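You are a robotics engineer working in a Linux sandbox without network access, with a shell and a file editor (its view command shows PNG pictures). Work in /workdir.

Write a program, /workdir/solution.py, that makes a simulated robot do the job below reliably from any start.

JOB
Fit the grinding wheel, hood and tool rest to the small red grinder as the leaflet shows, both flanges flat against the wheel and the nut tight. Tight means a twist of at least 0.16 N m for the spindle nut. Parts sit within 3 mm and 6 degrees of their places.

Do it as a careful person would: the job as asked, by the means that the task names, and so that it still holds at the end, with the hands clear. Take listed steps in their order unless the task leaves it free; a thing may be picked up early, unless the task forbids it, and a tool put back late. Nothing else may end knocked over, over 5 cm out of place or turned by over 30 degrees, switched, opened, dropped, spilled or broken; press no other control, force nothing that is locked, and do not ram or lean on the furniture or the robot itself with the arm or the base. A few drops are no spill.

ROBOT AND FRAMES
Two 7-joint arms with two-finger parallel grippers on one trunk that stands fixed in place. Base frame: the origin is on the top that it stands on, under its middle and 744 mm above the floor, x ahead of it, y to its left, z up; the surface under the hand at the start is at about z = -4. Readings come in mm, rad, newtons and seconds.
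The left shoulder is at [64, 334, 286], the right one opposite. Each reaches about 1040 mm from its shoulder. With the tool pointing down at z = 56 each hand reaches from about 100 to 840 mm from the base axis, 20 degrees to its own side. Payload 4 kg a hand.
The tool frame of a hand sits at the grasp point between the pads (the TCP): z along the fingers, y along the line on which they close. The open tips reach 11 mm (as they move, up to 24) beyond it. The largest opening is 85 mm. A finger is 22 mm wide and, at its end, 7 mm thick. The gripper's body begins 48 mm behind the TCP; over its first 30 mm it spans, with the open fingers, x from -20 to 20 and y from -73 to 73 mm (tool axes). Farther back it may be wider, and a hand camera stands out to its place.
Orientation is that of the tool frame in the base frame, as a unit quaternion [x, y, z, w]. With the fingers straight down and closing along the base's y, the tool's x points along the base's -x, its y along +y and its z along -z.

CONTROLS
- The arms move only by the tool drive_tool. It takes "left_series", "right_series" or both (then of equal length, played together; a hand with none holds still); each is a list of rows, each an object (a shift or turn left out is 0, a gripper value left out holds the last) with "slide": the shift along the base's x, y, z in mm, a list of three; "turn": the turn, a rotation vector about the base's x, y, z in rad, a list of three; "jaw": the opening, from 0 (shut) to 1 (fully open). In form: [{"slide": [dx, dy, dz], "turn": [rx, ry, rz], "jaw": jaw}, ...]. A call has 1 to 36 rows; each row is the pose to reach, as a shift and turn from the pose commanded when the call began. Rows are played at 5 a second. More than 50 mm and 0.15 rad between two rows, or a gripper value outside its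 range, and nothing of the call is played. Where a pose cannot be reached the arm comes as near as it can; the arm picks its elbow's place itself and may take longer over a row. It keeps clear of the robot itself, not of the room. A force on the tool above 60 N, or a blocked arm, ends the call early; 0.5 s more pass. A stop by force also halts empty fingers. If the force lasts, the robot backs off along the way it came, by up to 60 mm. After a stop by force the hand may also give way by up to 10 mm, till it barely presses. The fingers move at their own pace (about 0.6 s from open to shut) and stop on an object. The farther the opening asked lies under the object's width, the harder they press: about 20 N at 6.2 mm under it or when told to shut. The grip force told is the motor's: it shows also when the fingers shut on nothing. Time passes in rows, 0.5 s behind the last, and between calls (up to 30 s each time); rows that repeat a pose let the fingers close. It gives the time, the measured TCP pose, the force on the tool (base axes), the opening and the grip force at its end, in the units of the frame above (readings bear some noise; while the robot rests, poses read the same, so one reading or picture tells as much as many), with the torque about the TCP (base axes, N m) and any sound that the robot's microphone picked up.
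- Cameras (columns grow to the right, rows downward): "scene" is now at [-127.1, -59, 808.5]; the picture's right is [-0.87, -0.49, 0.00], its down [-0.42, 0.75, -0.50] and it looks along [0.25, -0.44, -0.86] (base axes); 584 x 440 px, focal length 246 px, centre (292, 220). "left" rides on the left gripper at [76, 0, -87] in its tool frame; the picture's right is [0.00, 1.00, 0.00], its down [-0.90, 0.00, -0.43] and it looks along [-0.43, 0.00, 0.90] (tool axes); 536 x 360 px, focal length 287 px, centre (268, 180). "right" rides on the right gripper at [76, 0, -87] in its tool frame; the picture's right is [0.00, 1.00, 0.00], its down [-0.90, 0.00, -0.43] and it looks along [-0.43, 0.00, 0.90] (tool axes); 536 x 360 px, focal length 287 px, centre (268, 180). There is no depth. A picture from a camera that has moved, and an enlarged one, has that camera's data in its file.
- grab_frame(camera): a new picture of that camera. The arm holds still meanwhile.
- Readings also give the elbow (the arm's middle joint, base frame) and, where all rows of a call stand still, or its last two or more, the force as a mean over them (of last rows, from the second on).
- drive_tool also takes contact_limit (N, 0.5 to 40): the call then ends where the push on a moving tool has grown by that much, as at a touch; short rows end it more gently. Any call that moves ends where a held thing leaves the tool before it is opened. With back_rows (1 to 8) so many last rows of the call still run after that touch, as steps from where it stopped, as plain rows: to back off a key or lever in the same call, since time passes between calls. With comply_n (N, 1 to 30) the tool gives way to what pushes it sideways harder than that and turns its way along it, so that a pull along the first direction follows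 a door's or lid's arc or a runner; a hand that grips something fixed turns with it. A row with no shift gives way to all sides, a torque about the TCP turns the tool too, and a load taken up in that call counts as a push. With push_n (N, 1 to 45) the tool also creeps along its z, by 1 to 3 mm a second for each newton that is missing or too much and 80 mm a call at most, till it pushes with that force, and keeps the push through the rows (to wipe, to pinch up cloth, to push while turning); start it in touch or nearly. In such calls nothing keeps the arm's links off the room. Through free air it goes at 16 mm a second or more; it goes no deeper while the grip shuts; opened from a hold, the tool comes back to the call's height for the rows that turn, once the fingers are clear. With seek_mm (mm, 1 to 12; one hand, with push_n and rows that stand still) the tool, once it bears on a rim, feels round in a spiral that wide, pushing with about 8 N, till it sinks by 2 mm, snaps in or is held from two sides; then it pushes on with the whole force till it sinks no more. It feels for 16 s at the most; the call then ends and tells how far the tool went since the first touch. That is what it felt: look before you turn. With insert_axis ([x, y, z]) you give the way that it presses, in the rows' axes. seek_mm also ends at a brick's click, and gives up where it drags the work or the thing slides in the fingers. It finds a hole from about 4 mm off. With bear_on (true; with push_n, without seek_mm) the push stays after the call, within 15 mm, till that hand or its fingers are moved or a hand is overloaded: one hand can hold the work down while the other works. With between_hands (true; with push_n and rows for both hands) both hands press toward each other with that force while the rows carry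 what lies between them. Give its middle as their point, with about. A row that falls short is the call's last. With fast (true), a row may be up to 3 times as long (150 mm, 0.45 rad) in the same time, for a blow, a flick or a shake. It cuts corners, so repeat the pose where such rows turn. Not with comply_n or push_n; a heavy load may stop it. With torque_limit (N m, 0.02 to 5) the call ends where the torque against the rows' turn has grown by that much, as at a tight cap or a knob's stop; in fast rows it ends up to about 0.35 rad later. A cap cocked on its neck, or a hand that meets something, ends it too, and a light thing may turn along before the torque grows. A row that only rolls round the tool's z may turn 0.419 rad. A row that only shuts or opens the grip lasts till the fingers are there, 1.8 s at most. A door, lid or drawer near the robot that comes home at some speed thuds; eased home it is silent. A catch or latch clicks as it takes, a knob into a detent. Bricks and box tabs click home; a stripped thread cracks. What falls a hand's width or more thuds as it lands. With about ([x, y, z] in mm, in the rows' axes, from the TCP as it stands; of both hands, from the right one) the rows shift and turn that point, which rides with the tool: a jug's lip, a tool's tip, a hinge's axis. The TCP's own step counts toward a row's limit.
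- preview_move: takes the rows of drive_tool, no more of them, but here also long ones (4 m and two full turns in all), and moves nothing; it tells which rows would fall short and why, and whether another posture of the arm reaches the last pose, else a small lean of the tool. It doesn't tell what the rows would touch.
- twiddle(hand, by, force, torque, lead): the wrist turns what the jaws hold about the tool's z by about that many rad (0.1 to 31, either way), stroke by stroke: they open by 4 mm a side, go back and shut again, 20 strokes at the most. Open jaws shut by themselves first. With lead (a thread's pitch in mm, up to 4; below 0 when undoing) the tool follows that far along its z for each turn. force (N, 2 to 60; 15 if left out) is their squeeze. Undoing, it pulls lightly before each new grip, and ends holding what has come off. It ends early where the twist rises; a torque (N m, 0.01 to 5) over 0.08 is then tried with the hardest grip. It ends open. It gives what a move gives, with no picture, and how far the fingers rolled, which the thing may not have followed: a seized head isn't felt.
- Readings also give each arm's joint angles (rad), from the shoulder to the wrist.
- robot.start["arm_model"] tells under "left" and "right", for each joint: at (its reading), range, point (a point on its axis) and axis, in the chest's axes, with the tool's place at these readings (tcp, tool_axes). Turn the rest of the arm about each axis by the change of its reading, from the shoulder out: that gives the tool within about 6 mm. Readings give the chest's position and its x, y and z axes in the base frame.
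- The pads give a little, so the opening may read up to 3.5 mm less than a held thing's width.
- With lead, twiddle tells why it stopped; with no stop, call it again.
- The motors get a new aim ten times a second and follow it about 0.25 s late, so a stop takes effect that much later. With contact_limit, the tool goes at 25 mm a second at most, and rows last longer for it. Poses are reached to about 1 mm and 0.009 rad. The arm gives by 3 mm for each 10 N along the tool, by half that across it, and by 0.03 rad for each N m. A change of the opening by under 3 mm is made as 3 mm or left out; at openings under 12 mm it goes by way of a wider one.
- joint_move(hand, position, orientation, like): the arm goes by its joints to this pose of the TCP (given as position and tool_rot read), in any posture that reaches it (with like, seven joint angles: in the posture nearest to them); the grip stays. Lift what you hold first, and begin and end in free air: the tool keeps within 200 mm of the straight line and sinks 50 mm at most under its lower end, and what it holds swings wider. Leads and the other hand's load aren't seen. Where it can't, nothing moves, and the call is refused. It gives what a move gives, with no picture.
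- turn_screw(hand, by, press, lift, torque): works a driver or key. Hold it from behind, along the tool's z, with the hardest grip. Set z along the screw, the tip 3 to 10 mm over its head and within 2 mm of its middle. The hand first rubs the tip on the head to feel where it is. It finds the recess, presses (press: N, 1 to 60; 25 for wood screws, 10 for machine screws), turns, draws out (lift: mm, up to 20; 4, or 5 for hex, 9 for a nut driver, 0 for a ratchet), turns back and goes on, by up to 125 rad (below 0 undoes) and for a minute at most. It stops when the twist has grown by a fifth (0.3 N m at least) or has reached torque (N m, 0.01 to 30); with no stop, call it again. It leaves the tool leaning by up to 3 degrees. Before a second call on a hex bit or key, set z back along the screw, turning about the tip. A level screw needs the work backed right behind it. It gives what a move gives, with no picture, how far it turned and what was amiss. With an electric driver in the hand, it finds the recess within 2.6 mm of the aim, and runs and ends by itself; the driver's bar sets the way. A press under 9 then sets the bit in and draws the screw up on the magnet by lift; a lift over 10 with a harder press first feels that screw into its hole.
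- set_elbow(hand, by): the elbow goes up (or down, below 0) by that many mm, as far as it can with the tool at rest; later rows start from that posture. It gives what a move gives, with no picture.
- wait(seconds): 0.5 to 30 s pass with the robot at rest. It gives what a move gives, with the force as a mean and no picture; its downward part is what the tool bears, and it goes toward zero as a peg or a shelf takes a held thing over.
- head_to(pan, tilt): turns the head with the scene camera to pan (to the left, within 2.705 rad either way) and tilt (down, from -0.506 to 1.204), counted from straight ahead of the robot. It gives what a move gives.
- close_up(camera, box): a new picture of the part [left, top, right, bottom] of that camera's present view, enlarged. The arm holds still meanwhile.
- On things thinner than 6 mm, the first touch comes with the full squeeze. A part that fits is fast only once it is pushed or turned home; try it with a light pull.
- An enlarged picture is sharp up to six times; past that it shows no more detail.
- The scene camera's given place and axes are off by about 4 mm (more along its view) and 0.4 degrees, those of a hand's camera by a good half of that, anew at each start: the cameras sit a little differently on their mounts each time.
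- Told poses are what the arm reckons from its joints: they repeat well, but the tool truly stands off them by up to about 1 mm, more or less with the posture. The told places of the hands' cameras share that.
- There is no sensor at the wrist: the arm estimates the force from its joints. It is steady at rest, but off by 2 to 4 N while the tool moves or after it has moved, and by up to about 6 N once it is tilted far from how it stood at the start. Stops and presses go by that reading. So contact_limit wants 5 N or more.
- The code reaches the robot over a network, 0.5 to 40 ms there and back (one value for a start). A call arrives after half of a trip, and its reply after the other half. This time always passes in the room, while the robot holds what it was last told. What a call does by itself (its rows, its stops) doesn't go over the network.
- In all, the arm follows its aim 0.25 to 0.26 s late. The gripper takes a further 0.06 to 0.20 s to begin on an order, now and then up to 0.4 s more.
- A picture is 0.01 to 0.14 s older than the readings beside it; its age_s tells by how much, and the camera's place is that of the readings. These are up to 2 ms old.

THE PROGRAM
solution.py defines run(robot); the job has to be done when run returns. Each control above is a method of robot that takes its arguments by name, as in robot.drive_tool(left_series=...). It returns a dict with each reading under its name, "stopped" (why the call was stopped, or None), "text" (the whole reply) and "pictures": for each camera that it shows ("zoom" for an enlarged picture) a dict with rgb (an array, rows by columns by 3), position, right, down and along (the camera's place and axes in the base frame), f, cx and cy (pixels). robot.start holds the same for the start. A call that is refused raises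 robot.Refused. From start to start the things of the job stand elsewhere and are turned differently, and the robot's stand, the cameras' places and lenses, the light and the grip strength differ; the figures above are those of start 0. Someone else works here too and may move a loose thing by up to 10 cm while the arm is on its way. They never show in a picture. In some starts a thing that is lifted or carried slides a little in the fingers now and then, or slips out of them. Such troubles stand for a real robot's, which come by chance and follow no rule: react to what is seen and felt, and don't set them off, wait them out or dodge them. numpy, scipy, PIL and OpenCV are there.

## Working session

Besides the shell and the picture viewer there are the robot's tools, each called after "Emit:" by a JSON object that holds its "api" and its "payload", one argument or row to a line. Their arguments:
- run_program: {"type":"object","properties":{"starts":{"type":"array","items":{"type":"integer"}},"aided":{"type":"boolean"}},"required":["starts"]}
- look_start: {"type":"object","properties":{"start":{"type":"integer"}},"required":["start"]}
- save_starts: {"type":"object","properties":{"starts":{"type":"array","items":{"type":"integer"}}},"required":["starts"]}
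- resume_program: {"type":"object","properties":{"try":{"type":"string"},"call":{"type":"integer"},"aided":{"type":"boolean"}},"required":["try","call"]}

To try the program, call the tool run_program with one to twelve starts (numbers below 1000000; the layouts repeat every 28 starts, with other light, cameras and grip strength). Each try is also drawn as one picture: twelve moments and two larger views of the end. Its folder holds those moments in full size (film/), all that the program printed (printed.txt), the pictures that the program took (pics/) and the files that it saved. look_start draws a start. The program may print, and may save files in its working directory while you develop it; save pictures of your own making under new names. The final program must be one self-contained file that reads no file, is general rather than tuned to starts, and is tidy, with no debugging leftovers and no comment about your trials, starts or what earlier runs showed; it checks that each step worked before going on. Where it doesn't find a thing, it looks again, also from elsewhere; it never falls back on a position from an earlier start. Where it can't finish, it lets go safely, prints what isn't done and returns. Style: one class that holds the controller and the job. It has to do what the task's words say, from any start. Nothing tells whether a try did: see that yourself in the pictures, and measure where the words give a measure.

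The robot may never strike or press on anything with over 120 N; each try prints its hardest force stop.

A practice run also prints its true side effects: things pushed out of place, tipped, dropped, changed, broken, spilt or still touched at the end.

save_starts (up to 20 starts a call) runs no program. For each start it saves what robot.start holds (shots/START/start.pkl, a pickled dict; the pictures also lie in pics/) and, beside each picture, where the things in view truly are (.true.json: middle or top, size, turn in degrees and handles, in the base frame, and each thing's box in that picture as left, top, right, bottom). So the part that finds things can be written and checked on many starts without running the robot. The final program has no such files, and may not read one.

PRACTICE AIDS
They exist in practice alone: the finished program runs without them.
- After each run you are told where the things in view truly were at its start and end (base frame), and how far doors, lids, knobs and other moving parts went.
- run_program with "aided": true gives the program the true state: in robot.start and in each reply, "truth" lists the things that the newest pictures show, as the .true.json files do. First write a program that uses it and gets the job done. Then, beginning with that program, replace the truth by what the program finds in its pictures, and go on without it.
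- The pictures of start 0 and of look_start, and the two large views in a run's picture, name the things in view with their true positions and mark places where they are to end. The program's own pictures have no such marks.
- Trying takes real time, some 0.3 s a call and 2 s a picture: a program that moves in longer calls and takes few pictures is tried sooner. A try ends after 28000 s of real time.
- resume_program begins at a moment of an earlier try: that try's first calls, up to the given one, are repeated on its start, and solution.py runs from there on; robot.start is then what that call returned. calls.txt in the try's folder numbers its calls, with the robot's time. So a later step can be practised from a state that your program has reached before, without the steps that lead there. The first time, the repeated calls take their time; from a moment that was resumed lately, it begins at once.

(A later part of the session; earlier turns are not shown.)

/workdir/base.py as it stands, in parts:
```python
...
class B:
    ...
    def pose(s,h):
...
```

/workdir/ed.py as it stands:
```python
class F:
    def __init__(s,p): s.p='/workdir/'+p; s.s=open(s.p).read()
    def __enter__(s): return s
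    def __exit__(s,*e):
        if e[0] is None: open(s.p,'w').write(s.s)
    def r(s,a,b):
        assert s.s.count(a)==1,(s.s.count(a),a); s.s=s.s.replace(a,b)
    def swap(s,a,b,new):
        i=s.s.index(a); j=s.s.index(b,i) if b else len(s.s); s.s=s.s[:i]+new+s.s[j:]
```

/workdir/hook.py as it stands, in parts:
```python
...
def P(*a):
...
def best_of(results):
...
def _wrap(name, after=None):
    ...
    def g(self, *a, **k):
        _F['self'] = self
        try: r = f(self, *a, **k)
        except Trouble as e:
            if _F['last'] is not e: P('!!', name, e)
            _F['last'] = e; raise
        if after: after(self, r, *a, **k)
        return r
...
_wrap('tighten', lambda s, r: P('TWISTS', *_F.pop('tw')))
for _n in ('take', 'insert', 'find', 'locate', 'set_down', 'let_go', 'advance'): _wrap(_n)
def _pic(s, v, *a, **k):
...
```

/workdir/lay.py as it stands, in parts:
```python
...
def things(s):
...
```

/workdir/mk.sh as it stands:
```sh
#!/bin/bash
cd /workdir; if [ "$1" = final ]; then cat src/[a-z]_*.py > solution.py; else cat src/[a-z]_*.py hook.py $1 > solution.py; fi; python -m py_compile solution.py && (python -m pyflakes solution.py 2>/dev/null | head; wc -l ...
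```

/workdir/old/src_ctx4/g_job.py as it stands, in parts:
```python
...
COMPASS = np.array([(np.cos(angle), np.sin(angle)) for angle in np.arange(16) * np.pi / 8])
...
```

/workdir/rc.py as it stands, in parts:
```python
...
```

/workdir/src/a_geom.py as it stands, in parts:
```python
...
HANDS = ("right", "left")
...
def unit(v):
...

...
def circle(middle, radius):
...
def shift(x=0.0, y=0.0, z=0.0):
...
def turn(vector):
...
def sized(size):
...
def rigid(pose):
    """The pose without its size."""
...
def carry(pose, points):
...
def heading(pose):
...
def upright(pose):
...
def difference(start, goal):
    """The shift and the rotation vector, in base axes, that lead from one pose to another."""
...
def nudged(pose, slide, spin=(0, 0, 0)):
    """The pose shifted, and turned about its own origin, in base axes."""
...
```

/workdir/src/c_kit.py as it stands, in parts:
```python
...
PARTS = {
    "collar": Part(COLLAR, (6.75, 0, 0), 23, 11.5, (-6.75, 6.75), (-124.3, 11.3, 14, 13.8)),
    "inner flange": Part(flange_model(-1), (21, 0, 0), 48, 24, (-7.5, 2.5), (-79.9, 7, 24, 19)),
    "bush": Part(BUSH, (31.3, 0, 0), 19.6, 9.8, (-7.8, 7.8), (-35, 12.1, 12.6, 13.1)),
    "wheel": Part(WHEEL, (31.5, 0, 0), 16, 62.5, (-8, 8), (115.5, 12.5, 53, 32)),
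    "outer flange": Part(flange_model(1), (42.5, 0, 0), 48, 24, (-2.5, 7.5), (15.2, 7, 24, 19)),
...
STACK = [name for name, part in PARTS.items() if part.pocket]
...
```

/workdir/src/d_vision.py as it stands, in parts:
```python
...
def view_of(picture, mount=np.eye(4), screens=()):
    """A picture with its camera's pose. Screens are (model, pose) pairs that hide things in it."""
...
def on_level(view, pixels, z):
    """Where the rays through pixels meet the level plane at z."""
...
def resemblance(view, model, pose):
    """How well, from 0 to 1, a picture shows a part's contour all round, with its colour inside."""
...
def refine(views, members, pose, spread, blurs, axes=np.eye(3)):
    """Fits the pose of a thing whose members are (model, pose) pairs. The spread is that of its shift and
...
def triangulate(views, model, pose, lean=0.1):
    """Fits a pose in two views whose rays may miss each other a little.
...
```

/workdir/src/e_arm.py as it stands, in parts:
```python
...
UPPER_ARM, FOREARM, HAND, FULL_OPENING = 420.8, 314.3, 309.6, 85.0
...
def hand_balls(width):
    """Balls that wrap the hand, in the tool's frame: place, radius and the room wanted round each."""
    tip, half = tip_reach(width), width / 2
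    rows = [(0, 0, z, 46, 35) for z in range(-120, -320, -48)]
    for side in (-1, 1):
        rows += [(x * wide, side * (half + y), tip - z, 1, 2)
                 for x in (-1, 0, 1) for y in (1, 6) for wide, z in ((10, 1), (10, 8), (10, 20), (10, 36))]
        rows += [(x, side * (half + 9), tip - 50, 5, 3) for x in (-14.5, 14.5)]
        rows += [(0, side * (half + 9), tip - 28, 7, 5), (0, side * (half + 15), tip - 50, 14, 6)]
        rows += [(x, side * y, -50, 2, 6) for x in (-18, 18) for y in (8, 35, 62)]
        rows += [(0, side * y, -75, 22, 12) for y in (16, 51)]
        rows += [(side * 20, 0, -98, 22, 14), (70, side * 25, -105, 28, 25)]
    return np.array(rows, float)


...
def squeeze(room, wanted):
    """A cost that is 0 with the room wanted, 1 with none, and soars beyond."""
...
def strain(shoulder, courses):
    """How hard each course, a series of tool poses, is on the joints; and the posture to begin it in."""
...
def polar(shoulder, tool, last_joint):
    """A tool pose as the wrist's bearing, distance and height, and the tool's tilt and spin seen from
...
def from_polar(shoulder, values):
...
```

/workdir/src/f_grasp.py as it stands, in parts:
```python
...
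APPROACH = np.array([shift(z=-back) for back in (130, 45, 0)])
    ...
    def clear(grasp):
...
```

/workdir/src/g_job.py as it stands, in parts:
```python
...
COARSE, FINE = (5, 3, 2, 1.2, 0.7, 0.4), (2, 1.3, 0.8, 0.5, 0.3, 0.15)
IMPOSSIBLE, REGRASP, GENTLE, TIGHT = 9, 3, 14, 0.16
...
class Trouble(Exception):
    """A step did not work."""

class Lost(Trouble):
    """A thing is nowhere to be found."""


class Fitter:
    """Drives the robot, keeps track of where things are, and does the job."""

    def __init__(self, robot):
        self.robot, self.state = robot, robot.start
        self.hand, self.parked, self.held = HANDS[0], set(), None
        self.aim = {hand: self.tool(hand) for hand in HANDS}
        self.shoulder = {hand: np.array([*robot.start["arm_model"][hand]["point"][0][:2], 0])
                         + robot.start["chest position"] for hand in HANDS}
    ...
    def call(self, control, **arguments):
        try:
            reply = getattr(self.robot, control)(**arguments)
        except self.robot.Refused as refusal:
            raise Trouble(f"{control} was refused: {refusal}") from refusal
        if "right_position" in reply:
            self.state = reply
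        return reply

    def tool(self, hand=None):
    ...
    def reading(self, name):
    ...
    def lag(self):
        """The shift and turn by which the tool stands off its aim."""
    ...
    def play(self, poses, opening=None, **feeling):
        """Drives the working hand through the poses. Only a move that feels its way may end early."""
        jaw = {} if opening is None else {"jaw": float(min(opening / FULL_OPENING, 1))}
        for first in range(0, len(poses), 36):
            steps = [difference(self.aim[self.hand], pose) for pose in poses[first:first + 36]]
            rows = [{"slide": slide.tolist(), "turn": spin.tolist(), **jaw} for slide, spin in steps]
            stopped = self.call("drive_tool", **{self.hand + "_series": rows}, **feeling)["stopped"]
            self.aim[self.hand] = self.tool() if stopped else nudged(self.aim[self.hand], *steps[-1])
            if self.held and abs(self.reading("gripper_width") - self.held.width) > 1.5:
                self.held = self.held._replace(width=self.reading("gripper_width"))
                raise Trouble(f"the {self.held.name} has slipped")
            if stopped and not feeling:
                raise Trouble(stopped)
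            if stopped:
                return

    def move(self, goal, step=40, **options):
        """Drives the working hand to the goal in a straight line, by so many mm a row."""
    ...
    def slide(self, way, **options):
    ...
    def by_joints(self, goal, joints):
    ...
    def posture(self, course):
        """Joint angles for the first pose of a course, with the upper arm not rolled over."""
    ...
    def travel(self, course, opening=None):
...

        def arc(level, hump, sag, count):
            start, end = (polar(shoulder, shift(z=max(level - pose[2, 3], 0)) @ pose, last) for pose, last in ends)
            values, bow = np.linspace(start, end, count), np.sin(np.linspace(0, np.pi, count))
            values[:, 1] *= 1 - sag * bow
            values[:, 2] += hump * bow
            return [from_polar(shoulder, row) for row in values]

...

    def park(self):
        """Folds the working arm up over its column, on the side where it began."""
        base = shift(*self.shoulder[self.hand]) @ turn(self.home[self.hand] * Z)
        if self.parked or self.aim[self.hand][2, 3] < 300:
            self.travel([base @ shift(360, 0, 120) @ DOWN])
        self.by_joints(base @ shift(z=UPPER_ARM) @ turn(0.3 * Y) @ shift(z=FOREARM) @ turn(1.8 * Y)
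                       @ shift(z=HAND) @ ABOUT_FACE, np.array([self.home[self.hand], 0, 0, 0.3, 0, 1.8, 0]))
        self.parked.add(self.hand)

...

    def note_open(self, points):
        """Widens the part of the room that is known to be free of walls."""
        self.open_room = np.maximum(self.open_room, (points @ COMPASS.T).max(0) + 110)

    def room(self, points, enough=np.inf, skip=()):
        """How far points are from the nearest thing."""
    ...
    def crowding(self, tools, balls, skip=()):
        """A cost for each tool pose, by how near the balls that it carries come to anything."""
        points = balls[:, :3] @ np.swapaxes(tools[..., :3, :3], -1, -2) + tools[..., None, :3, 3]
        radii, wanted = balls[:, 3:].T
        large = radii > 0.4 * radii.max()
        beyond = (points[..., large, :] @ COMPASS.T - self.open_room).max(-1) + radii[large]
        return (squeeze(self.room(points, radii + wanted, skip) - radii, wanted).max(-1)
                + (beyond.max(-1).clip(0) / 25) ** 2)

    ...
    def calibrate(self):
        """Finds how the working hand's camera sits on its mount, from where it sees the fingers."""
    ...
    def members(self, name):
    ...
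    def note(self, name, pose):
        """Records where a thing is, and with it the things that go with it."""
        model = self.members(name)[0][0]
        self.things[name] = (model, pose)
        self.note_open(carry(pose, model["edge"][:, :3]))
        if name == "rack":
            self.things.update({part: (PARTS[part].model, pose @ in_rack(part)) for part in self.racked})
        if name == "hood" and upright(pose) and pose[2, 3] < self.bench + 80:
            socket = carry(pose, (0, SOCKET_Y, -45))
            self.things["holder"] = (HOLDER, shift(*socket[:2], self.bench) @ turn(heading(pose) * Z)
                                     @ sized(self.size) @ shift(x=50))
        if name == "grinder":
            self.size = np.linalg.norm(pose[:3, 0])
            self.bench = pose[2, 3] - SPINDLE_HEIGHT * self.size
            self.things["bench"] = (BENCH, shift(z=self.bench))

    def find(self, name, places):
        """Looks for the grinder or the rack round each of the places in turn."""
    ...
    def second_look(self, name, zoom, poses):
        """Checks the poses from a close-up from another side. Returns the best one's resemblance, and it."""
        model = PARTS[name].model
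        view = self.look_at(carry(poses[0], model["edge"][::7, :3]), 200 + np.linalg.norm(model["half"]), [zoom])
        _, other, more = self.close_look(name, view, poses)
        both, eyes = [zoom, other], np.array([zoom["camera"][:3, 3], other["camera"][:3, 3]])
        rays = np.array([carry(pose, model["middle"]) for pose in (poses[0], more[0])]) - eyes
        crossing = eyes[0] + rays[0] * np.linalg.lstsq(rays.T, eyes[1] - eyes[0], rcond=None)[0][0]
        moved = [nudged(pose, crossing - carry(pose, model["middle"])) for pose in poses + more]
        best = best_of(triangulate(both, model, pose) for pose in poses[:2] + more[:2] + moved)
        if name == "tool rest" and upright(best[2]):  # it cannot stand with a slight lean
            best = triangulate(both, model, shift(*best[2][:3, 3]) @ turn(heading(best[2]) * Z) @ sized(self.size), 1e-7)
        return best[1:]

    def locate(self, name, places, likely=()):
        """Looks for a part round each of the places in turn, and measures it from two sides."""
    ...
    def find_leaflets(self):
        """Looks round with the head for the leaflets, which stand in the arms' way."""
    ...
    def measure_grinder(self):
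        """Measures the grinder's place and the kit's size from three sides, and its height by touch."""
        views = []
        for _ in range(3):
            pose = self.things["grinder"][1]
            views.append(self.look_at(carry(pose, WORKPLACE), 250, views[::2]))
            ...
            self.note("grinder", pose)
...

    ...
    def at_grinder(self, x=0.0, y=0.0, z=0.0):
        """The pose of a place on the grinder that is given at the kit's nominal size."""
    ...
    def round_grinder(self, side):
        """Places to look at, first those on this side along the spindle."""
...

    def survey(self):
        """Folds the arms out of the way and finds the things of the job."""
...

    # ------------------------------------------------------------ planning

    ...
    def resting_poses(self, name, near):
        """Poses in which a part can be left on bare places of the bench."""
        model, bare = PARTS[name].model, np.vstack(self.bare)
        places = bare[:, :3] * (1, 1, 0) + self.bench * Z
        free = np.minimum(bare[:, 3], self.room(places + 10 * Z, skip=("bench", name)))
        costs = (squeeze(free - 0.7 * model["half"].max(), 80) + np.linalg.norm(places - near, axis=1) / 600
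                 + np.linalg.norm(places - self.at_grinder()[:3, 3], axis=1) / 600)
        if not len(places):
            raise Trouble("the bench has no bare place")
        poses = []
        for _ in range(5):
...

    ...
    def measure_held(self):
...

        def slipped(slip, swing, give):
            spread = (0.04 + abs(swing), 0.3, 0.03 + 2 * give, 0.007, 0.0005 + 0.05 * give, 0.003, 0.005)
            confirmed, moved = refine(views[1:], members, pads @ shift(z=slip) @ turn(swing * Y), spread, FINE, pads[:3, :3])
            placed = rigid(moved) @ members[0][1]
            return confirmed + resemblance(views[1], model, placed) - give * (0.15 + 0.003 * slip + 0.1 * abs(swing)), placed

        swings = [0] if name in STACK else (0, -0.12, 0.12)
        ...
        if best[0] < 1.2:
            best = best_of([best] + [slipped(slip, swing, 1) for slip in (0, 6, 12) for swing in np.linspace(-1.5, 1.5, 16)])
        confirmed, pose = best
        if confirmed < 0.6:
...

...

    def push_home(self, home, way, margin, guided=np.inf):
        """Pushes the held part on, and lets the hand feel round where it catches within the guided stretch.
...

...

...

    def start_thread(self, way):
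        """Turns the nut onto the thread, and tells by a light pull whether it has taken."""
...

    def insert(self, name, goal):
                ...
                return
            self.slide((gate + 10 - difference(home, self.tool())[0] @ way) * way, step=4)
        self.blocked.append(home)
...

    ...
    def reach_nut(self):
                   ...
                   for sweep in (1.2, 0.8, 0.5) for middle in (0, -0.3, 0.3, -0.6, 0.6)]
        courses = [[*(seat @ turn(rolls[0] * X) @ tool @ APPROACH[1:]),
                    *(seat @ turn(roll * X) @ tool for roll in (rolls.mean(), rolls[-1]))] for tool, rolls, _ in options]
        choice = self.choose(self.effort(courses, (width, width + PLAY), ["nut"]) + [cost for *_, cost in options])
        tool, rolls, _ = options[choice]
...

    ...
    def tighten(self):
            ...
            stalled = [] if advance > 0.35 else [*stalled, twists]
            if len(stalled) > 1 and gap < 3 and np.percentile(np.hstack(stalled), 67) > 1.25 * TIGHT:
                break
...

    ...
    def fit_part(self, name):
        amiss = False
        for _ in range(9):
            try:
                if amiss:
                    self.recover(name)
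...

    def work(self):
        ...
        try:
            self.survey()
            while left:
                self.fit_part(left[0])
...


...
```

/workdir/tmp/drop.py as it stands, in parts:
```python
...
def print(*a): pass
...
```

```bash
cd /workdir && python - <<'E'
from ed import F
with F('src/e_arm.py') as f:
    f.r("rows = [(0, 0, z, 46, 35) for z in range(-120, -320, -48)]","rows = [(0, 0, z, 46, 35) for z in range(-120, -280, -48)] + [(0, 0, -HAND, 56, 35)]")
with F('src/g_job.py') as f:
    f.swap('''        def arc(level, hump, sag, count):''','''    def park(self):''','''        def arc(level, hump, sag, sway, count):
            start, end = (polar(shoulder, shift(z=max(level - pose[2, 3], 0)) @ pose, last) for pose, last in ends)
            values = np.linspace(start, end, count)
            values[:, :3] += np.outer(np.sin(np.linspace(0, np.pi, count)), (sway, -sag * values[:, 1].mean(), hump))
            return [from_polar(shoulder, row) for row in values]

        shapes = np.array([(level, hump, *bow) for level in np.geomspace(55, 480, 14) for hump in (0, 130)
                           for bow in ((0, 0), (0.25, 0), (-0.3, 0), (0, 0.3), (0, -0.3))])
        arcs = np.array([arc(*shape, 14) for shape in shapes])
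        crowding = self.crowding(arcs, hand_balls(self.held.width if self.held else FULL_OPENING) + (0, 0, 0, 6, 15))
        if self.held:
            load = carry(self.held.pose, PARTS[self.held.name].model["edge"][::5, :3])
            crowding += self.crowding(shift(z=-12) @ arcs, np.column_stack([load, np.full((len(load), 2), 6)]))
        stretch = strain(shoulder, arcs.reshape(-1, 1, 4, 4))[0].reshape(len(arcs), -1)
        tightest = crowding.max(1).clip(min(crowding[0, [0, -1]].max(), 1))
        best = np.argmin(tightest + crowding.mean(1) + 0.3 * (stretch.mean(1) + stretch.max(1).clip(1))
                         + np.abs(shapes) @ (0.002, 0.002, 0.2, 0.3))
        step = GENTLE if self.held or tightest[best] > 0.8 else 40
        strides = np.linalg.norm([difference(*pair) for pair in itertools.pairwise(arc(*shapes[best], 21))], axis=2)
        poses = arc(*shapes[best], int(20 * (strides * (1, 300)).max() / step) + 2)
        try:
            self.move(poses[0], step)
            self.play(poses[1:], opening)
            self.arrive(self.posture([poses[-1], *course]))
            self.move(goal, step)
            self.arrive(joints)
        except Stuck:
            self.blocked.append(goal)
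            raise

    def arrive(self, joints):
        """Finishes by the joints a move that fell short, unless something is in the way."""
        (slide, spin), force = self.lag(), self.reading("contact_force")
        if np.linalg.norm(force) > 22:
            self.move(nudged(self.tool(), 30 * unit(force)), GENTLE)
            raise Stuck("something is in the hand's way")
        if np.linalg.norm(slide) > 2.2 or np.linalg.norm(spin) > 0.03:
            self.by_joints(self.aim[self.hand], joints)

''')
    f.r('''class Lost(Trouble):''','''class Stuck(Trouble):
    """The arm does not get where it should."""


class Lost(Trouble):''')
    f.r('''raise Trouble(f"{control} was refused''','''raise Stuck(f"{control} was refused''')
    f.r('''            if stopped and not feeling:
                raise Trouble(stopped)''','''            if stopped and not feeling:
                raise Stuck(stopped)''')
    f.r('''        if stopped:
            raise Trouble(stopped)''','''        if stopped:
            raise Stuck(stopped)''')
    f.r('''    def note_open(self, points):
        """Widens the part of the room that is known to be free of walls."""
        self.open_room = np.maximum(self.open_room, (points @ COMPASS.T).max(0) + 110)''','''    def note_open(self, points, margin=110):
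        """Widens the part of the room that is known to be free of walls."""
        self.open_room = np.maximum(self.open_room, (points @ COMPASS.T).max(0) + margin)

    def beyond(self, points):
        """How far points lie outside the open room."""
        return (points @ COMPASS.T - self.open_room).max(-1)''')
    f.r('''beyond = (points[..., large, :] @ COMPASS.T - self.open_room).max(-1) + radii[large]''','''beyond = self.beyond(points[..., large, :]) + radii[large]''')
    f.r('''        self.note_open(carry(pose, model["edge"][:, :3]))
''','''        self.note_open(carry(pose, model["edge"][:, :3]), 110 if upright(pose) and name not in STACK else 15)
''')
    f.r('''        costs = (squeeze(free - 0.7 * model["half"].max(), 80) + np.linalg.norm(places - near, axis=1) / 600
                 + np.linalg.norm(places - self.at_grinder()[:3, 3], axis=1) / 600)
        if not len(places):
            raise Trouble("the bench has no bare place")
''','''        costs = (squeeze(free - 0.7 * model["half"].max(), 80) + (self.beyond(places) / 150 + 2).clip(0) ** 2
                 + np.linalg.norm([places - near, places - self.at_grinder()[:3, 3]], axis=2).sum(0) / 600)
''')
    f.r('''        model, bare = PARTS[name].model, np.vstack(self.bare)
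''','''        model, bare = PARTS[name].model, np.vstack(self.bare)
        if not len(bare):
            raise Trouble("the bench has no bare place")
''')
    f.r('''np.percentile(np.hstack(stalled), 67) > 1.25 * TIGHT''','''np.sort(np.hstack(stalled))[-2] > 1.25 * TIGHT''')
    f.swap('''    def push_home(self''','''    def start_thread''','''    def short_of(self, home, way):
        """How far the tool stands from a pose, along the way back from it."""
        return difference(home, self.tool())[0] @ way

    def push_home(self, home, way, margin, guided=np.inf):
        """Pushes the held part on, and lets the hand feel round where it catches within the guided stretch.
        Tells whether it got within margin of home."""
        for _ in range(5):
            self.slide((margin - 3 - self.short_of(home, way)) * way, step=2, contact_limit=9)
            self.move(nudged(self.tool(), -5 * way), step=2)
            if self.short_of(home, way) > margin and self.lag()[0] @ way > 2.2:
                if self.short_of(home, way) > guided:
                    break
                self.play([self.tool()] * 5, push_n=10, seek_mm=5, insert_axis=(-way).tolist())
            if self.short_of(home, way) < margin:
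                return self.short_of(home, way) > -8
        return False

    def ease_on_wheel(self, home, way):
        """The wheel would tip in the fingers under a push, so it is tried lightly on the bush, place by place."""
        meeting = PARTS["wheel"].width * self.size
        for across, up, _ in (0 * Z, *circle(0, 1.6)[1::3], *circle(0, 3)[::2]):
            end = nudged(home, across * np.cross(way, Z) + up * Z)
            self.move(nudged(end, (meeting + 3) * way), step=3)
            self.move(nudged(end, (meeting - 6) * way), step=2)
            if self.lag()[0] @ way < 2.4:
                self.move(nudged(self.tool(), -(self.short_of(home, way) + 1) * way), step=2)
                if self.short_of(home, way) < 4.5:
                    return True
        return False

''')
    f.r('''self.slide((gate + 10 - difference(home, self.tool())[0] @ way) * way, step=4)''','''self.slide((gate + 10 - self.short_of(home, way)) * way, step=4)''')
    f.r("for _ in range(9):\n            try:\n                if amiss","for _ in range(24):\n            try:\n                if amiss")
E
grep -n "Trouble" src/g_job.py | grep -E "except|suppress"; python rc.py 33 37 170 200 | cut -c1-100 | awk 'NR<14'
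```

```text
169:            except Trouble:
289:            except Trouble:
396:                with contextlib.suppress(Trouble):
615:            except Trouble as trouble:
832:            except Trouble as trouble:
845:        except Trouble as trouble:
170 drive 3  t258.3 [242.6  76.3 142.5] F [ 0.7 -0.6 -3.6] w 15.2 g 30.0 
173 drive 1  t259.4 [248.9  84.4 150.1] F [ 0.6 -0.5 -3.6] w 15.2 g 30.5 
174 drive 10  t261.9 [265.6 104.4 148.8] F [  1.8  -2.9 -11.3] w 15.2 g 30.6 
175 drive 5  t263.4 [268.  107.5 148.5] F [ -8.5 -10.1  -9.5] w 15.2 g 30.5 
176 drive 4  t264.7 [266.  105.8 149. ] F [  3.6   1.  -10.1] w 15.2 g 29.5 
177 drive 5  t266.2 [267.7 107.8 148.9] F [ -6.3 -10.9 -10.3] w 15.2 g 29.7 
178 drive 4  t267.6 [266.2 105.6 148.9] F [  0.9   0.2 -10.8] w 15.2 g 29.6 
179 drive 5  t269.1 [267.7 107.4 148.9] F [ -7.1 -10.8 -10.9] w 15.2 g 29.8 
180 drive 4  t270.4 [267.2 105.  149.1] F [ 0.4  2.2 -8.7] w 15.2 g 30.2 
181 drive 5  t271.9 [268.7 106.7 148.9] F [-8.  -9.2 -9.1] w 15.2 g 29.7 
182 drive 4  t273.2 [267.1 103.9 148.7] F [ 0.1  0.3 -3. ] w 15.2 g 29.3 
183 drive 5  t274.7 [268.6 106.5 149. ] F [-7.7 -8.9 -5.7] w 15.2 g 29.9 
184 drive 4  t276.0 [265.3 104.7 148.9] F [ 0.9  0.5 -4.9] w 15.2 g 30.2 
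```

```bash
cd /workdir && python - <<'E'
from ed import F
with F('src/g_job.py') as f:
    f.swap('''    def survey(self):''','''    # ------------------------------------------------------------ planning''','''    def prepare(self):
        """Measures the hands' cameras and folds the arms out of the way."""
        for self.hand in HANDS:
            self.calibrate()
            self.parked.clear()
            self.park()
        self.parked.update(HANDS)

    def survey(self, tries=3):
        """Finds the things of the job, beginning where the head looked at the start."""
        head = view_of(self.robot.start["pictures"]["scene"])
        gaze = on_level(head, head["centre"], self.bench)
        for _ in range(tries):
            try:
                self.find("grinder", [gaze, gaze] + [(300, y) for y in (0, -400, 400, -650, 650)])
                self.measure_grinder()
                self.locate("hood", self.round_grinder(-1))
                self.locate("tool rest", [self.things["hood"][1][:3, 3], *self.round_grinder(-1)])
                return self.find("rack", self.round_grinder(1))
            except MISHAPS as trouble:
                print(trouble)
        raise Trouble("the kit is not all there")

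''')
    f.r('''    def survey(self, tries=3):''','''    def survey(self):''')
    f.r('''for _ in range(tries):''','''for _ in range(3):''')
    f.r('''            self.survey()
''','''            self.prepare()
            self.find_leaflets()
            self.survey()
''')
    f.r('''class Fitter:''','''MISHAPS = (Trouble, ValueError)  # the latter comes from pictures that nothing can be made of


class Fitter:''')
    f.r('''            except Trouble as trouble:
                print(trouble)
                amiss = True''','''            except MISHAPS as trouble:
                print(trouble)
                amiss = True''')
    f.r('''        except Trouble as trouble:
            print(f"{trouble}; not''','''        except MISHAPS as trouble:
            print(f"{trouble}; not''')
    f.r('''            confirmed, moved = refine(views[1:], members, pads @ shift(z=slip) @ turn(swing * Y), spread, FINE, pads[:3, :3])
            placed = rigid(moved) @ members[0][1]
            return confirmed + resemblance(views[1], model, placed) - give * (0.15 + 0.003 * slip + 0.1 * abs(swing)), placed
''','''            start = pads @ shift(z=slip) @ turn(swing * Y)
            confirmed, moved = refine(views[1:], members, start, spread, FINE, pads[:3, :3])
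            placed, doubt = rigid(moved) @ members[0][1], give * (0.15 + 0.003 * slip + 0.1 * abs(swing))
            return confirmed + resemblance(views[1], model, placed) - doubt, placed
''')
    f.r('''            best = best_of([best] + [slipped(slip, swing, 1) for slip in (0, 6, 12) for swing in np.linspace(-1.5, 1.5, 16)])
''','''            swings = np.linspace(-1.5, 1.5, 16)
            best = best_of([best] + [slipped(slip, swing, 1) for slip in (0, 6, 12) for swing in swings])
''')
    f.r('''            best = triangulate(both, model, shift(*best[2][:3, 3]) @ turn(heading(best[2]) * Z) @ sized(self.size), 1e-7)
''','''            erect = shift(*best[2][:3, 3]) @ turn(heading(best[2]) * Z) @ sized(self.size)
            best = triangulate(both, model, erect, 1e-7)
''')
    f.r('''        courses = [[*(seat @ turn(rolls[0] * X) @ tool @ APPROACH[1:]),
                    *(seat @ turn(roll * X) @ tool for roll in (rolls.mean(), rolls[-1]))] for tool, rolls, _ in options]
''','''        courses = [[seat @ turn(rolls[0] * X) @ tool @ APPROACH[1],
                    *(seat @ turn(roll * X) @ tool for roll in (rolls[0], rolls.mean(), rolls[-1]))]
                   for tool, rolls, _ in options]
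''')
with F('hook.py') as f:
    f.r("        except Trouble as e:\n            if _F['last'] is not e: P('!!', name, e)","        except MISHAPS as e:\n            if _F['last'] is not e: P('!!', name, e, traceback.format_exc() if isinstance(e, ValueError) else '')")
    f.r("'let_go', 'advance')","'let_go', 'advance', 'measure_grinder', 'recover')")
E
./mk.sh; awk 'length>120' src/*.py; python -c "import solution"
```

```text
1802 solution.py
```

Emit:
{"api": "run_program", "payload": {
  "starts": [35,36,37,42,41,43,44,45,46,47,48,49],
  "aided": true
}}

```text
start 35: the program ran to its end; ended at 701 s after 453 calls; force stops 0; side effects: none; picture: runs/034_start35/film.png
truly, at the start (base frame, mm): spacer collar middle [186.0, 3.0, 20.0], turned 18.0 degrees; wheel flange middle [198.0, -36.0, 32.0], turned -162.0 degrees; reducing bush middle [212.0, -79.0, 18.0], turned 18.0 degrees; grinding wheel middle [256.0, -216.0, 69.0], turned 18.0 degrees; wheel flange middle [227.0, -127.0, 32.0], turned 18.0 degrees; tool rest middle [242.0, 381.0, 28.0], turned -167.0 degrees; wheel hood middle [305.0, 496.0, 68.0], turned -71.0 degrees; spindle nut middle [240.0, -166.0, 25.0], turned 18.0 degrees; leaflet middle [518.0, 66.0, 134.0], turned -87.0 degrees; peg holder middle [378.0, 466.0, 16.0], turned -71.0 degrees; wheel rack middle [222.0, -111.0, 15.0], turned -72.0 degrees
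truly, at the end (base frame, mm): spacer collar middle [241.0, 119.0, 95.0], turned 0.0 degrees; grinding wheel middle [241.0, 95.0, 94.0], turned 0.0 degrees; wheel flange middle [241.0, 83.0, 95.0], turned 0.0 degrees; tool rest middle [163.0, 95.0, 71.0], turned -90.0 degrees; wheel hood middle [261.0, 95.0, 102.0], turned -90.0 degrees; spindle nut middle [241.0, 72.0, 95.0], turned 0.0 degrees; leaflet middle [518.0, 66.0, 134.0], turned -87.0 degrees; wheel rack middle [222.0, -111.0, 15.0], turned -72.0 degrees

start 36: the program ran to its end; ended at 865 s after 561 calls; force stops 0; side effects: none; picture: runs/034_start36/film.png
truly, at the start (base frame, mm): wheel flange middle [264.0, -210.0, 24.0], turned 160.0 degrees; grinding wheel middle [199.0, -390.0, 61.0], turned -20.0 degrees; wheel flange middle [231.0, -301.0, 24.0], turned -20.0 degrees; tool rest middle [282.0, 304.0, 30.0], turned 147.0 degrees; wheel hood middle [256.0, 396.0, 61.0], turned -131.0 degrees; spindle nut middle [217.0, -340.0, 17.0], turned -20.0 degrees; leaflet middle [520.0, 21.0, 121.0], turned -87.0 degrees; wheel rack middle [237.0, -285.0, 7.0], turned -110.0 degrees
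truly, at the end (base frame, mm): spacer collar middle [219.0, 28.0, 88.0], turned -5.0 degrees; grinding wheel middle [216.0, 4.0, 87.0], turned -5.0 degrees; tool rest middle [138.0, 11.0, 64.0], turned -93.0 degrees; wheel hood middle [236.0, 2.0, 95.0], turned -95.0 degrees; spindle nut middle [214.0, -20.0, 88.0], turned 175.0 degrees; leaflet middle [520.0, 21.0, 121.0], turned -87.0 degrees; wheel rack middle [237.0, -285.0, 7.0], turned -110.0 degrees; peg holder middle [267.0, 317.0, 8.0], turned -131.0 degrees
the bush has slipped

start 37: the program ran to its end; ended at 1024 s after 652 calls; force stops 0; side effects: none; picture: runs/034_start37/film.png
truly, at the start (base frame, mm): spacer collar middle [208.0, 0.0, 15.0], turned -28.0 degrees; wheel flange middle [189.0, -35.0, 27.0], turned 152.0 degrees; reducing bush middle [168.0, -75.0, 14.0], turned -28.0 degrees; grinding wheel middle [103.0, -200.0, 63.0], turned -28.0 degrees; wheel flange middle [145.0, -119.0, 27.0], turned -28.0 degrees; tool rest middle [566.0, 298.0, 23.0], turned 112.0 degrees; wheel hood middle [499.0, 482.0, 63.0], turned -159.0 degrees; spindle nut middle [127.0, -154.0, 20.0], turned -28.0 degrees; leaflet middle [547.0, 23.0, 118.0], turned -122.0 degrees
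truly, at the end (base frame, mm): spacer collar middle [292.0, 135.0, 89.0], turned 139.0 degrees; grinding wheel middle [277.0, 117.0, 88.0], turned -41.0 degrees; wheel flange middle [269.0, 108.0, 89.0], turned -41.0 degrees; tool rest middle [218.0, 167.0, 65.0], turned -131.0 degrees; wheel hood middle [292.0, 104.0, 96.0], turned -131.0 degrees; spindle nut middle [261.0, 99.0, 90.0], turned -41.0 degrees; leaflet middle [547.0, 23.0, 118.0], turned -122.0 degrees; wheel rack middle [153.0, -104.0, 10.0], turned -118.0 degrees; peg holder middle [471.0, 409.0, 11.0], turned -159.0 degrees
the inner flange has slipped
the tool rest has slipped
the tool rest has slipped

start 42: the program ran to its end; ended at 897 s after 551 calls; force stops 0; side effects: none; picture: runs/034_start42/film.png
truly, at the start (base frame, mm): spacer collar middle [248.0, -303.0, 20.0], turned 15.0 degrees; wheel flange middle [259.0, -344.0, 32.0], turned -165.0 degrees; reducing bush middle [271.0, -389.0, 18.0], turned 15.0 degrees; grinding wheel middle [311.0, -533.0, 71.0], turned 15.0 degrees; wheel flange middle [285.0, -440.0, 32.0], turned 15.0 degrees; tool rest middle [342.0, 131.0, 28.0], turned 16.0 degrees; wheel hood middle [120.0, 192.0, 70.0], turned -67.0 degrees; spindle nut middle [296.0, -480.0, 25.0], turned 15.0 degrees; leaflet middle [510.0, -137.0, 139.0], turned -82.0 degrees; wheel rack middle [281.0, -423.0, 15.0], turned -75.0 degrees
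truly, at the end (base frame, mm): spacer collar middle [213.0, -155.0, 98.0], turned 1.0 degrees; wheel flange middle [213.0, -167.0, 98.0], turned -179.0 degrees; grinding wheel middle [213.0, -180.0, 97.0], turned 1.0 degrees; tool rest middle [132.0, -181.0, 73.0], turned -89.0 degrees; wheel hood middle [234.0, -179.0, 105.0], turned -89.0 degrees; spindle nut middle [213.0, -204.0, 98.0], turned -179.0 degrees; leaflet middle [510.0, -137.0, 139.0], turned -82.0 degrees; wheel rack middle [280.0, -423.0, 15.0], turned -75.0 degrees; peg holder middle [198.0, 166.0, 16.0], turned -66.0 degrees
the bush has slipped

start 41: the program ran to its end; ended at 781 s after 489 calls; force stops 0; side effects: none; picture: runs/034_start41/film.png
truly, at the start (base frame, mm): spacer collar middle [191.0, -4.0, 15.0], turned 11.0 degrees; wheel flange middle [199.0, -44.0, 27.0], turned -169.0 degrees; reducing bush middle [208.0, -89.0, 13.0], turned 11.0 degrees; grinding wheel middle [237.0, -232.0, 64.0], turned 11.0 degrees; wheel flange middle [218.0, -139.0, 27.0], turned 11.0 degrees; tool rest middle [377.0, 493.0, 23.0], turned -101.0 degrees; wheel hood middle [149.0, 569.0, 64.0], turned -95.0 degrees; spindle nut middle [226.0, -180.0, 20.0], turned 11.0 degrees; leaflet middle [541.0, 115.0, 123.0], turned -90.0 degrees; peg holder middle [204.0, 511.0, 11.0], turned -95.0 degrees; burnt clutch shoe middle [295.0, 678.0, 4.0], turned -77.0 degrees; wheel rack middle [215.0, -123.0, 10.0], turned -79.0 degrees; burnt clutch shoe middle [288.0, 752.0, 4.0], turned -84.0 degrees
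truly, at the end (base frame, mm): spacer collar middle [244.0, 156.0, 91.0], turned 6.0 degrees; grinding wheel middle [247.0, 131.0, 90.0], turned 6.0 degrees; wheel flange middle [248.0, 119.0, 91.0], turned 6.0 degrees; tool rest middle [168.0, 123.0, 66.0], turned -84.0 degrees; wheel hood middle [267.0, 134.0, 98.0], turned -84.0 degrees; spindle nut middle [250.0, 107.0, 91.0], turned 6.0 degrees; leaflet middle [541.0, 115.0, 123.0], turned -90.0 degrees; wheel rack middle [215.0, -122.0, 10.0], turned -79.0 degrees

start 43: the program ran to its end; ended at 752 s after 488 calls; force stops 0; side effects: none; picture: runs/034_start43/film.png
truly, at the start (base frame, mm): spacer collar middle [113.0, -633.0, 14.0], turned -34.0 degrees; wheel flange middle [91.0, -667.0, 25.0], turned 146.0 degrees; grinding wheel middle [-15.0, -824.0, 62.0], turned -34.0 degrees; wheel flange middle [37.0, -746.0, 25.0], turned -34.0 degrees; tool rest middle [397.0, -311.0, 21.0], turned -119.0 degrees; wheel hood middle [152.0, -121.0, 62.0], turned -84.0 degrees; spindle nut middle [14.0, -780.0, 19.0], turned -34.0 degrees; leaflet middle [466.0, -688.0, 128.0], turned -88.0 degrees; leaflet middle [541.0, 259.0, 128.0], turned -94.0 degrees; burnt clutch shoe middle [325.0, 38.0, 10.0], turned -4.0 degrees; burnt clutch shoe middle [319.0, -36.0, 4.0], turned -87.0 degrees; relined clutch shoe middle [331.0, 112.0, 3.0], turned -107.0 degrees; knurled nut middle [346.0, 183.0, -1.0], turned -94.0 degrees
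truly, at the end (base frame, mm): spacer collar middle [177.0, -540.0, 89.0], turned -4.0 degrees; wheel flange middle [176.0, -551.0, 89.0], turned 176.0 degrees; grinding wheel middle [175.0, -563.0, 88.0], turned -4.0 degrees; tool rest middle [96.0, -558.0, 65.0], turned -94.0 degrees; wheel hood middle [195.0, -565.0, 96.0], turned -94.0 degrees; spindle nut middle [173.0, -587.0, 89.0], turned 176.0 degrees; leaflet middle [466.0, -688.0, 128.0], turned -88.0 degrees; wheel rack middle [47.0, -732.0, 9.0], turned -124.0 degrees
the inner flange is not where it should be

start 44: the program ran to its end; ended at 805 s after 514 calls; force stops 0; side effects: none; picture: runs/034_start44/film.png
truly, at the start (base frame, mm): spacer collar middle [438.0, -104.0, 17.0], turned -28.0 degrees; wheel flange middle [419.0, -139.0, 29.0], turned 152.0 degrees; reducing bush middle [398.0, -178.0, 16.0], turned -28.0 degrees; grinding wheel middle [332.0, -302.0, 65.0], turned -28.0 degrees; wheel flange middle [375.0, -222.0, 29.0], turned -28.0 degrees; tool rest middle [338.0, 352.0, 34.0], turned -18.0 degrees; wheel hood middle [252.0, 396.0, 65.0], turned -87.0 degrees; spindle nut middle [356.0, -257.0, 22.0], turned -28.0 degrees; leaflet middle [619.0, 64.0, 129.0], turned -84.0 degrees; peg holder middle [312.0, 348.0, 13.0], turned -87.0 degrees; wheel rack middle [383.0, -207.0, 12.0], turned -118.0 degrees
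truly, at the end (base frame, mm): spacer collar middle [300.0, 65.0, 91.0], turned 2.0 degrees; grinding wheel middle [301.0, 42.0, 90.0], turned 2.0 degrees; wheel flange middle [301.0, 30.0, 91.0], turned 2.0 degrees; tool rest middle [224.0, 39.0, 67.0], turned -88.0 degrees; wheel hood middle [320.0, 42.0, 98.0], turned -88.0 degrees; spindle nut middle [301.0, 19.0, 91.0], turned -178.0 degrees; wheel rack middle [383.0, -207.0, 12.0], turned -118.0 degrees; leaflet middle [619.0, 64.0, 129.0], turned -84.0 degrees; peg holder middle [312.0, 348.0, 13.0], turned -87.0 degrees

start 45: the program ran to its end; ended at 1192 s after 735 calls; force stops 1, the hardest at 60 N; side effects: none; picture: runs/034_start45/film.png
truly, at the start (base frame, mm): spacer collar middle [234.0, 40.0, 15.0], turned -32.0 degrees; wheel flange middle [211.0, 5.0, 27.0], turned 148.0 degrees; reducing bush middle [186.0, -34.0, 13.0], turned -32.0 degrees; grinding wheel middle [107.0, -159.0, 65.0], turned -32.0 degrees; wheel flange middle [158.0, -78.0, 27.0], turned -32.0 degrees; tool rest middle [518.0, 294.0, 23.0], turned -59.0 degrees; wheel hood middle [413.0, 545.0, 65.0], turned -117.0 degrees; spindle nut middle [136.0, -113.0, 20.0], turned -32.0 degrees; leaflet middle [457.0, -86.0, 131.0], turned -131.0 degrees; wheel rack middle [168.0, -63.0, 10.0], turned -122.0 degrees; peg holder middle [442.0, 470.0, 11.0], turned -117.0 degrees
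truly, at the end (base frame, mm): spacer collar middle [263.0, 186.0, 92.0], turned 138.0 degrees; grinding wheel middle [246.0, 168.0, 91.0], turned -42.0 degrees; wheel flange middle [238.0, 158.0, 92.0], turned -42.0 degrees; tool rest middle [186.0, 221.0, 67.0], turned -132.0 degrees; wheel hood middle [261.0, 153.0, 99.0], turned -132.0 degrees; spindle nut middle [230.0, 149.0, 92.0], turned 138.0 degrees; leaflet middle [457.0, -86.0, 131.0], turned -131.0 degrees; wheel rack middle [168.0, -63.0, 10.0], turned -122.0 degrees; peg holder middle [442.0, 470.0, 11.0], turned -117.0 degrees
the outer flange is not where it should be
stopped in row 1 (left hand): the force on the tool passed its limit at 60 N (the readings are from after the stop); the commanded pose is now the measured one
the tool rest has slipped
the tool rest has slipped
the tool rest is not where it should be
the tool rest has slipped

start 46: the program ran to its end; ended at 682 s after 435 calls; force stops 0; side effects: none; picture: runs/034_start46/film.png
truly, at the start (base frame, mm): spacer collar middle [209.0, 54.0, 18.0], turned 3.0 degrees; wheel flange middle [211.0, 13.0, 30.0], turned -177.0 degrees; reducing bush middle [214.0, -33.0, 17.0], turned 3.0 degrees; grinding wheel middle [222.0, -178.0, 67.0], turned 3.0 degrees; wheel flange middle [217.0, -84.0, 30.0], turned 3.0 degrees; tool rest middle [328.0, 469.0, 26.0], turned -129.0 degrees; wheel hood middle [132.0, 542.0, 67.0], turned -104.0 degrees; spindle nut middle [219.0, -125.0, 23.0], turned 3.0 degrees; leaflet middle [493.0, 175.0, 131.0], turned -97.0 degrees; wheel rack middle [216.0, -67.0, 13.0], turned -87.0 degrees
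truly, at the end (base frame, mm): spacer collar middle [230.0, 150.0, 94.0], turned -4.0 degrees; grinding wheel middle [228.0, 126.0, 93.0], turned -4.0 degrees; wheel flange middle [227.0, 113.0, 94.0], turned -4.0 degrees; tool rest middle [149.0, 131.0, 70.0], turned -94.0 degrees; wheel hood middle [248.0, 125.0, 101.0], turned -94.0 degrees; spindle nut middle [226.0, 102.0, 95.0], turned -4.0 degrees; leaflet middle [493.0, 175.0, 131.0], turned -97.0 degrees; wheel rack middle [216.0, -67.0, 13.0], turned -87.0 degrees

start 47: the program ran to its end; ended at 678 s after 439 calls; force stops 0; side effects: none; picture: runs/034_start47/film.png
truly, at the start (base frame, mm): spacer collar middle [172.0, -552.0, 12.0], turned 7.0 degrees; wheel flange middle [177.0, -592.0, 23.0], turned -173.0 degrees; reducing bush middle [182.0, -637.0, 10.0], turned 7.0 degrees; grinding wheel middle [198.0, -777.0, 60.0], turned 7.0 degrees; wheel flange middle [188.0, -686.0, 23.0], turned 7.0 degrees; tool rest middle [215.0, -265.0, 29.0], turned -79.0 degrees; wheel hood middle [145.0, -230.0, 59.0], turned -67.0 degrees; spindle nut middle [192.0, -725.0, 17.0], turned 7.0 degrees; wheel rack middle [186.0, -669.0, 7.0], turned -83.0 degrees; burnt clutch shoe middle [395.0, -14.0, 1.0], turned -79.0 degrees; burnt clutch shoe middle [391.0, 61.0, 1.0], turned -86.0 degrees; relined clutch shoe middle [387.0, 134.0, 1.0], turned -99.0 degrees; relined clutch shoe middle [252.0, -24.0, 1.0], turned -90.0 degrees
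truly, at the end (base frame, mm): spacer collar middle [324.0, -531.0, 86.0], turned 4.0 degrees; wheel flange middle [324.0, -542.0, 86.0], turned -176.0 degrees; grinding wheel middle [325.0, -555.0, 85.0], turned 4.0 degrees; tool rest middle [249.0, -560.0, 62.0], turned -86.0 degrees; wheel hood middle [345.0, -554.0, 92.0], turned -86.0 degrees; spindle nut middle [327.0, -578.0, 86.0], turned 4.0 degrees; leaflet middle [583.0, -544.0, 128.0], turned -89.0 degrees; wheel rack middle [186.0, -669.0, 7.0], turned -83.0 degrees; peg holder middle [219.0, -255.0, 8.0], turned -67.0 degrees

start 48: the program ran to its end; ended at 810 s after 524 calls; force stops 0; side effects: none; picture: runs/034_start48/film.png
truly, at the start (base frame, mm): spacer collar middle [555.0, -459.0, 14.0], turned 46.0 degrees; wheel flange middle [584.0, -488.0, 26.0], turned -134.0 degrees; reducing bush middle [616.0, -519.0, 12.0], turned 46.0 degrees; grinding wheel middle [719.0, -619.0, 62.0], turned 46.0 degrees; wheel flange middle [652.0, -554.0, 26.0], turned 46.0 degrees; tool rest middle [369.0, -161.0, 22.0], turned -83.0 degrees; wheel hood middle [129.0, -163.0, 62.0], turned -35.0 degrees; spindle nut middle [681.0, -583.0, 19.0], turned 46.0 degrees; leaflet middle [771.0, -284.0, 118.0], turned -39.0 degrees; burnt clutch shoe middle [252.0, 70.0, 3.0], turned -45.0 degrees
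truly, at the end (base frame, mm): spacer collar middle [488.0, -397.0, 89.0], turned 38.0 degrees; wheel flange middle [495.0, -406.0, 89.0], turned -141.0 degrees; grinding wheel middle [503.0, -416.0, 88.0], turned 39.0 degrees; tool rest middle [442.0, -464.0, 65.0], turned -52.0 degrees; wheel hood middle [518.0, -403.0, 96.0], turned -52.0 degrees; spindle nut middle [518.0, -435.0, 89.0], turned -142.0 degrees; leaflet middle [771.0, -284.0, 118.0], turned -39.0 degrees; wheel rack middle [640.0, -543.0, 9.0], turned -44.0 degrees

start 49: the program ran to its end; ended at 937 s after 551 calls; force stops 0; side effects: none; picture: runs/034_start49/film.png
truly, at the start (base frame, mm): spacer collar middle [125.0, 1.0, 12.0], turned 27.0 degrees; wheel flange middle [144.0, -36.0, 24.0], turned -153.0 degrees; reducing bush middle [165.0, -77.0, 10.0], turned 27.0 degrees; grinding wheel middle [231.0, -207.0, 61.0], turned 27.0 degrees; wheel flange middle [188.0, -123.0, 24.0], turned 27.0 degrees; tool rest middle [368.0, 430.0, 20.0], turned -74.0 degrees; spindle nut middle [207.0, -160.0, 17.0], turned 27.0 degrees; leaflet middle [604.0, 111.0, 130.0], turned -96.0 degrees; peg holder middle [234.0, 501.0, 8.0], turned -71.0 degrees; burnt clutch shoe middle [425.0, 660.0, 1.0], turned 95.0 degrees; relined clutch shoe middle [281.0, 668.0, 1.0], turned -96.0 degrees
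truly, at the end (base frame, mm): spacer collar middle [299.0, 154.0, 88.0], turned -2.0 degrees; grinding wheel middle [298.0, 129.0, 88.0], turned -2.0 degrees; wheel flange middle [297.0, 117.0, 88.0], turned -3.0 degrees; tool rest middle [219.0, 133.0, 64.0], turned -92.0 degrees; wheel hood middle [318.0, 128.0, 95.0], turned -92.0 degrees; spindle nut middle [297.0, 105.0, 89.0], turned 178.0 degrees; wheel rack middle [180.0, -108.0, 7.0], turned -63.0 degrees; leaflet middle [604.0, 111.0, 130.0], turned -96.0 degrees
```

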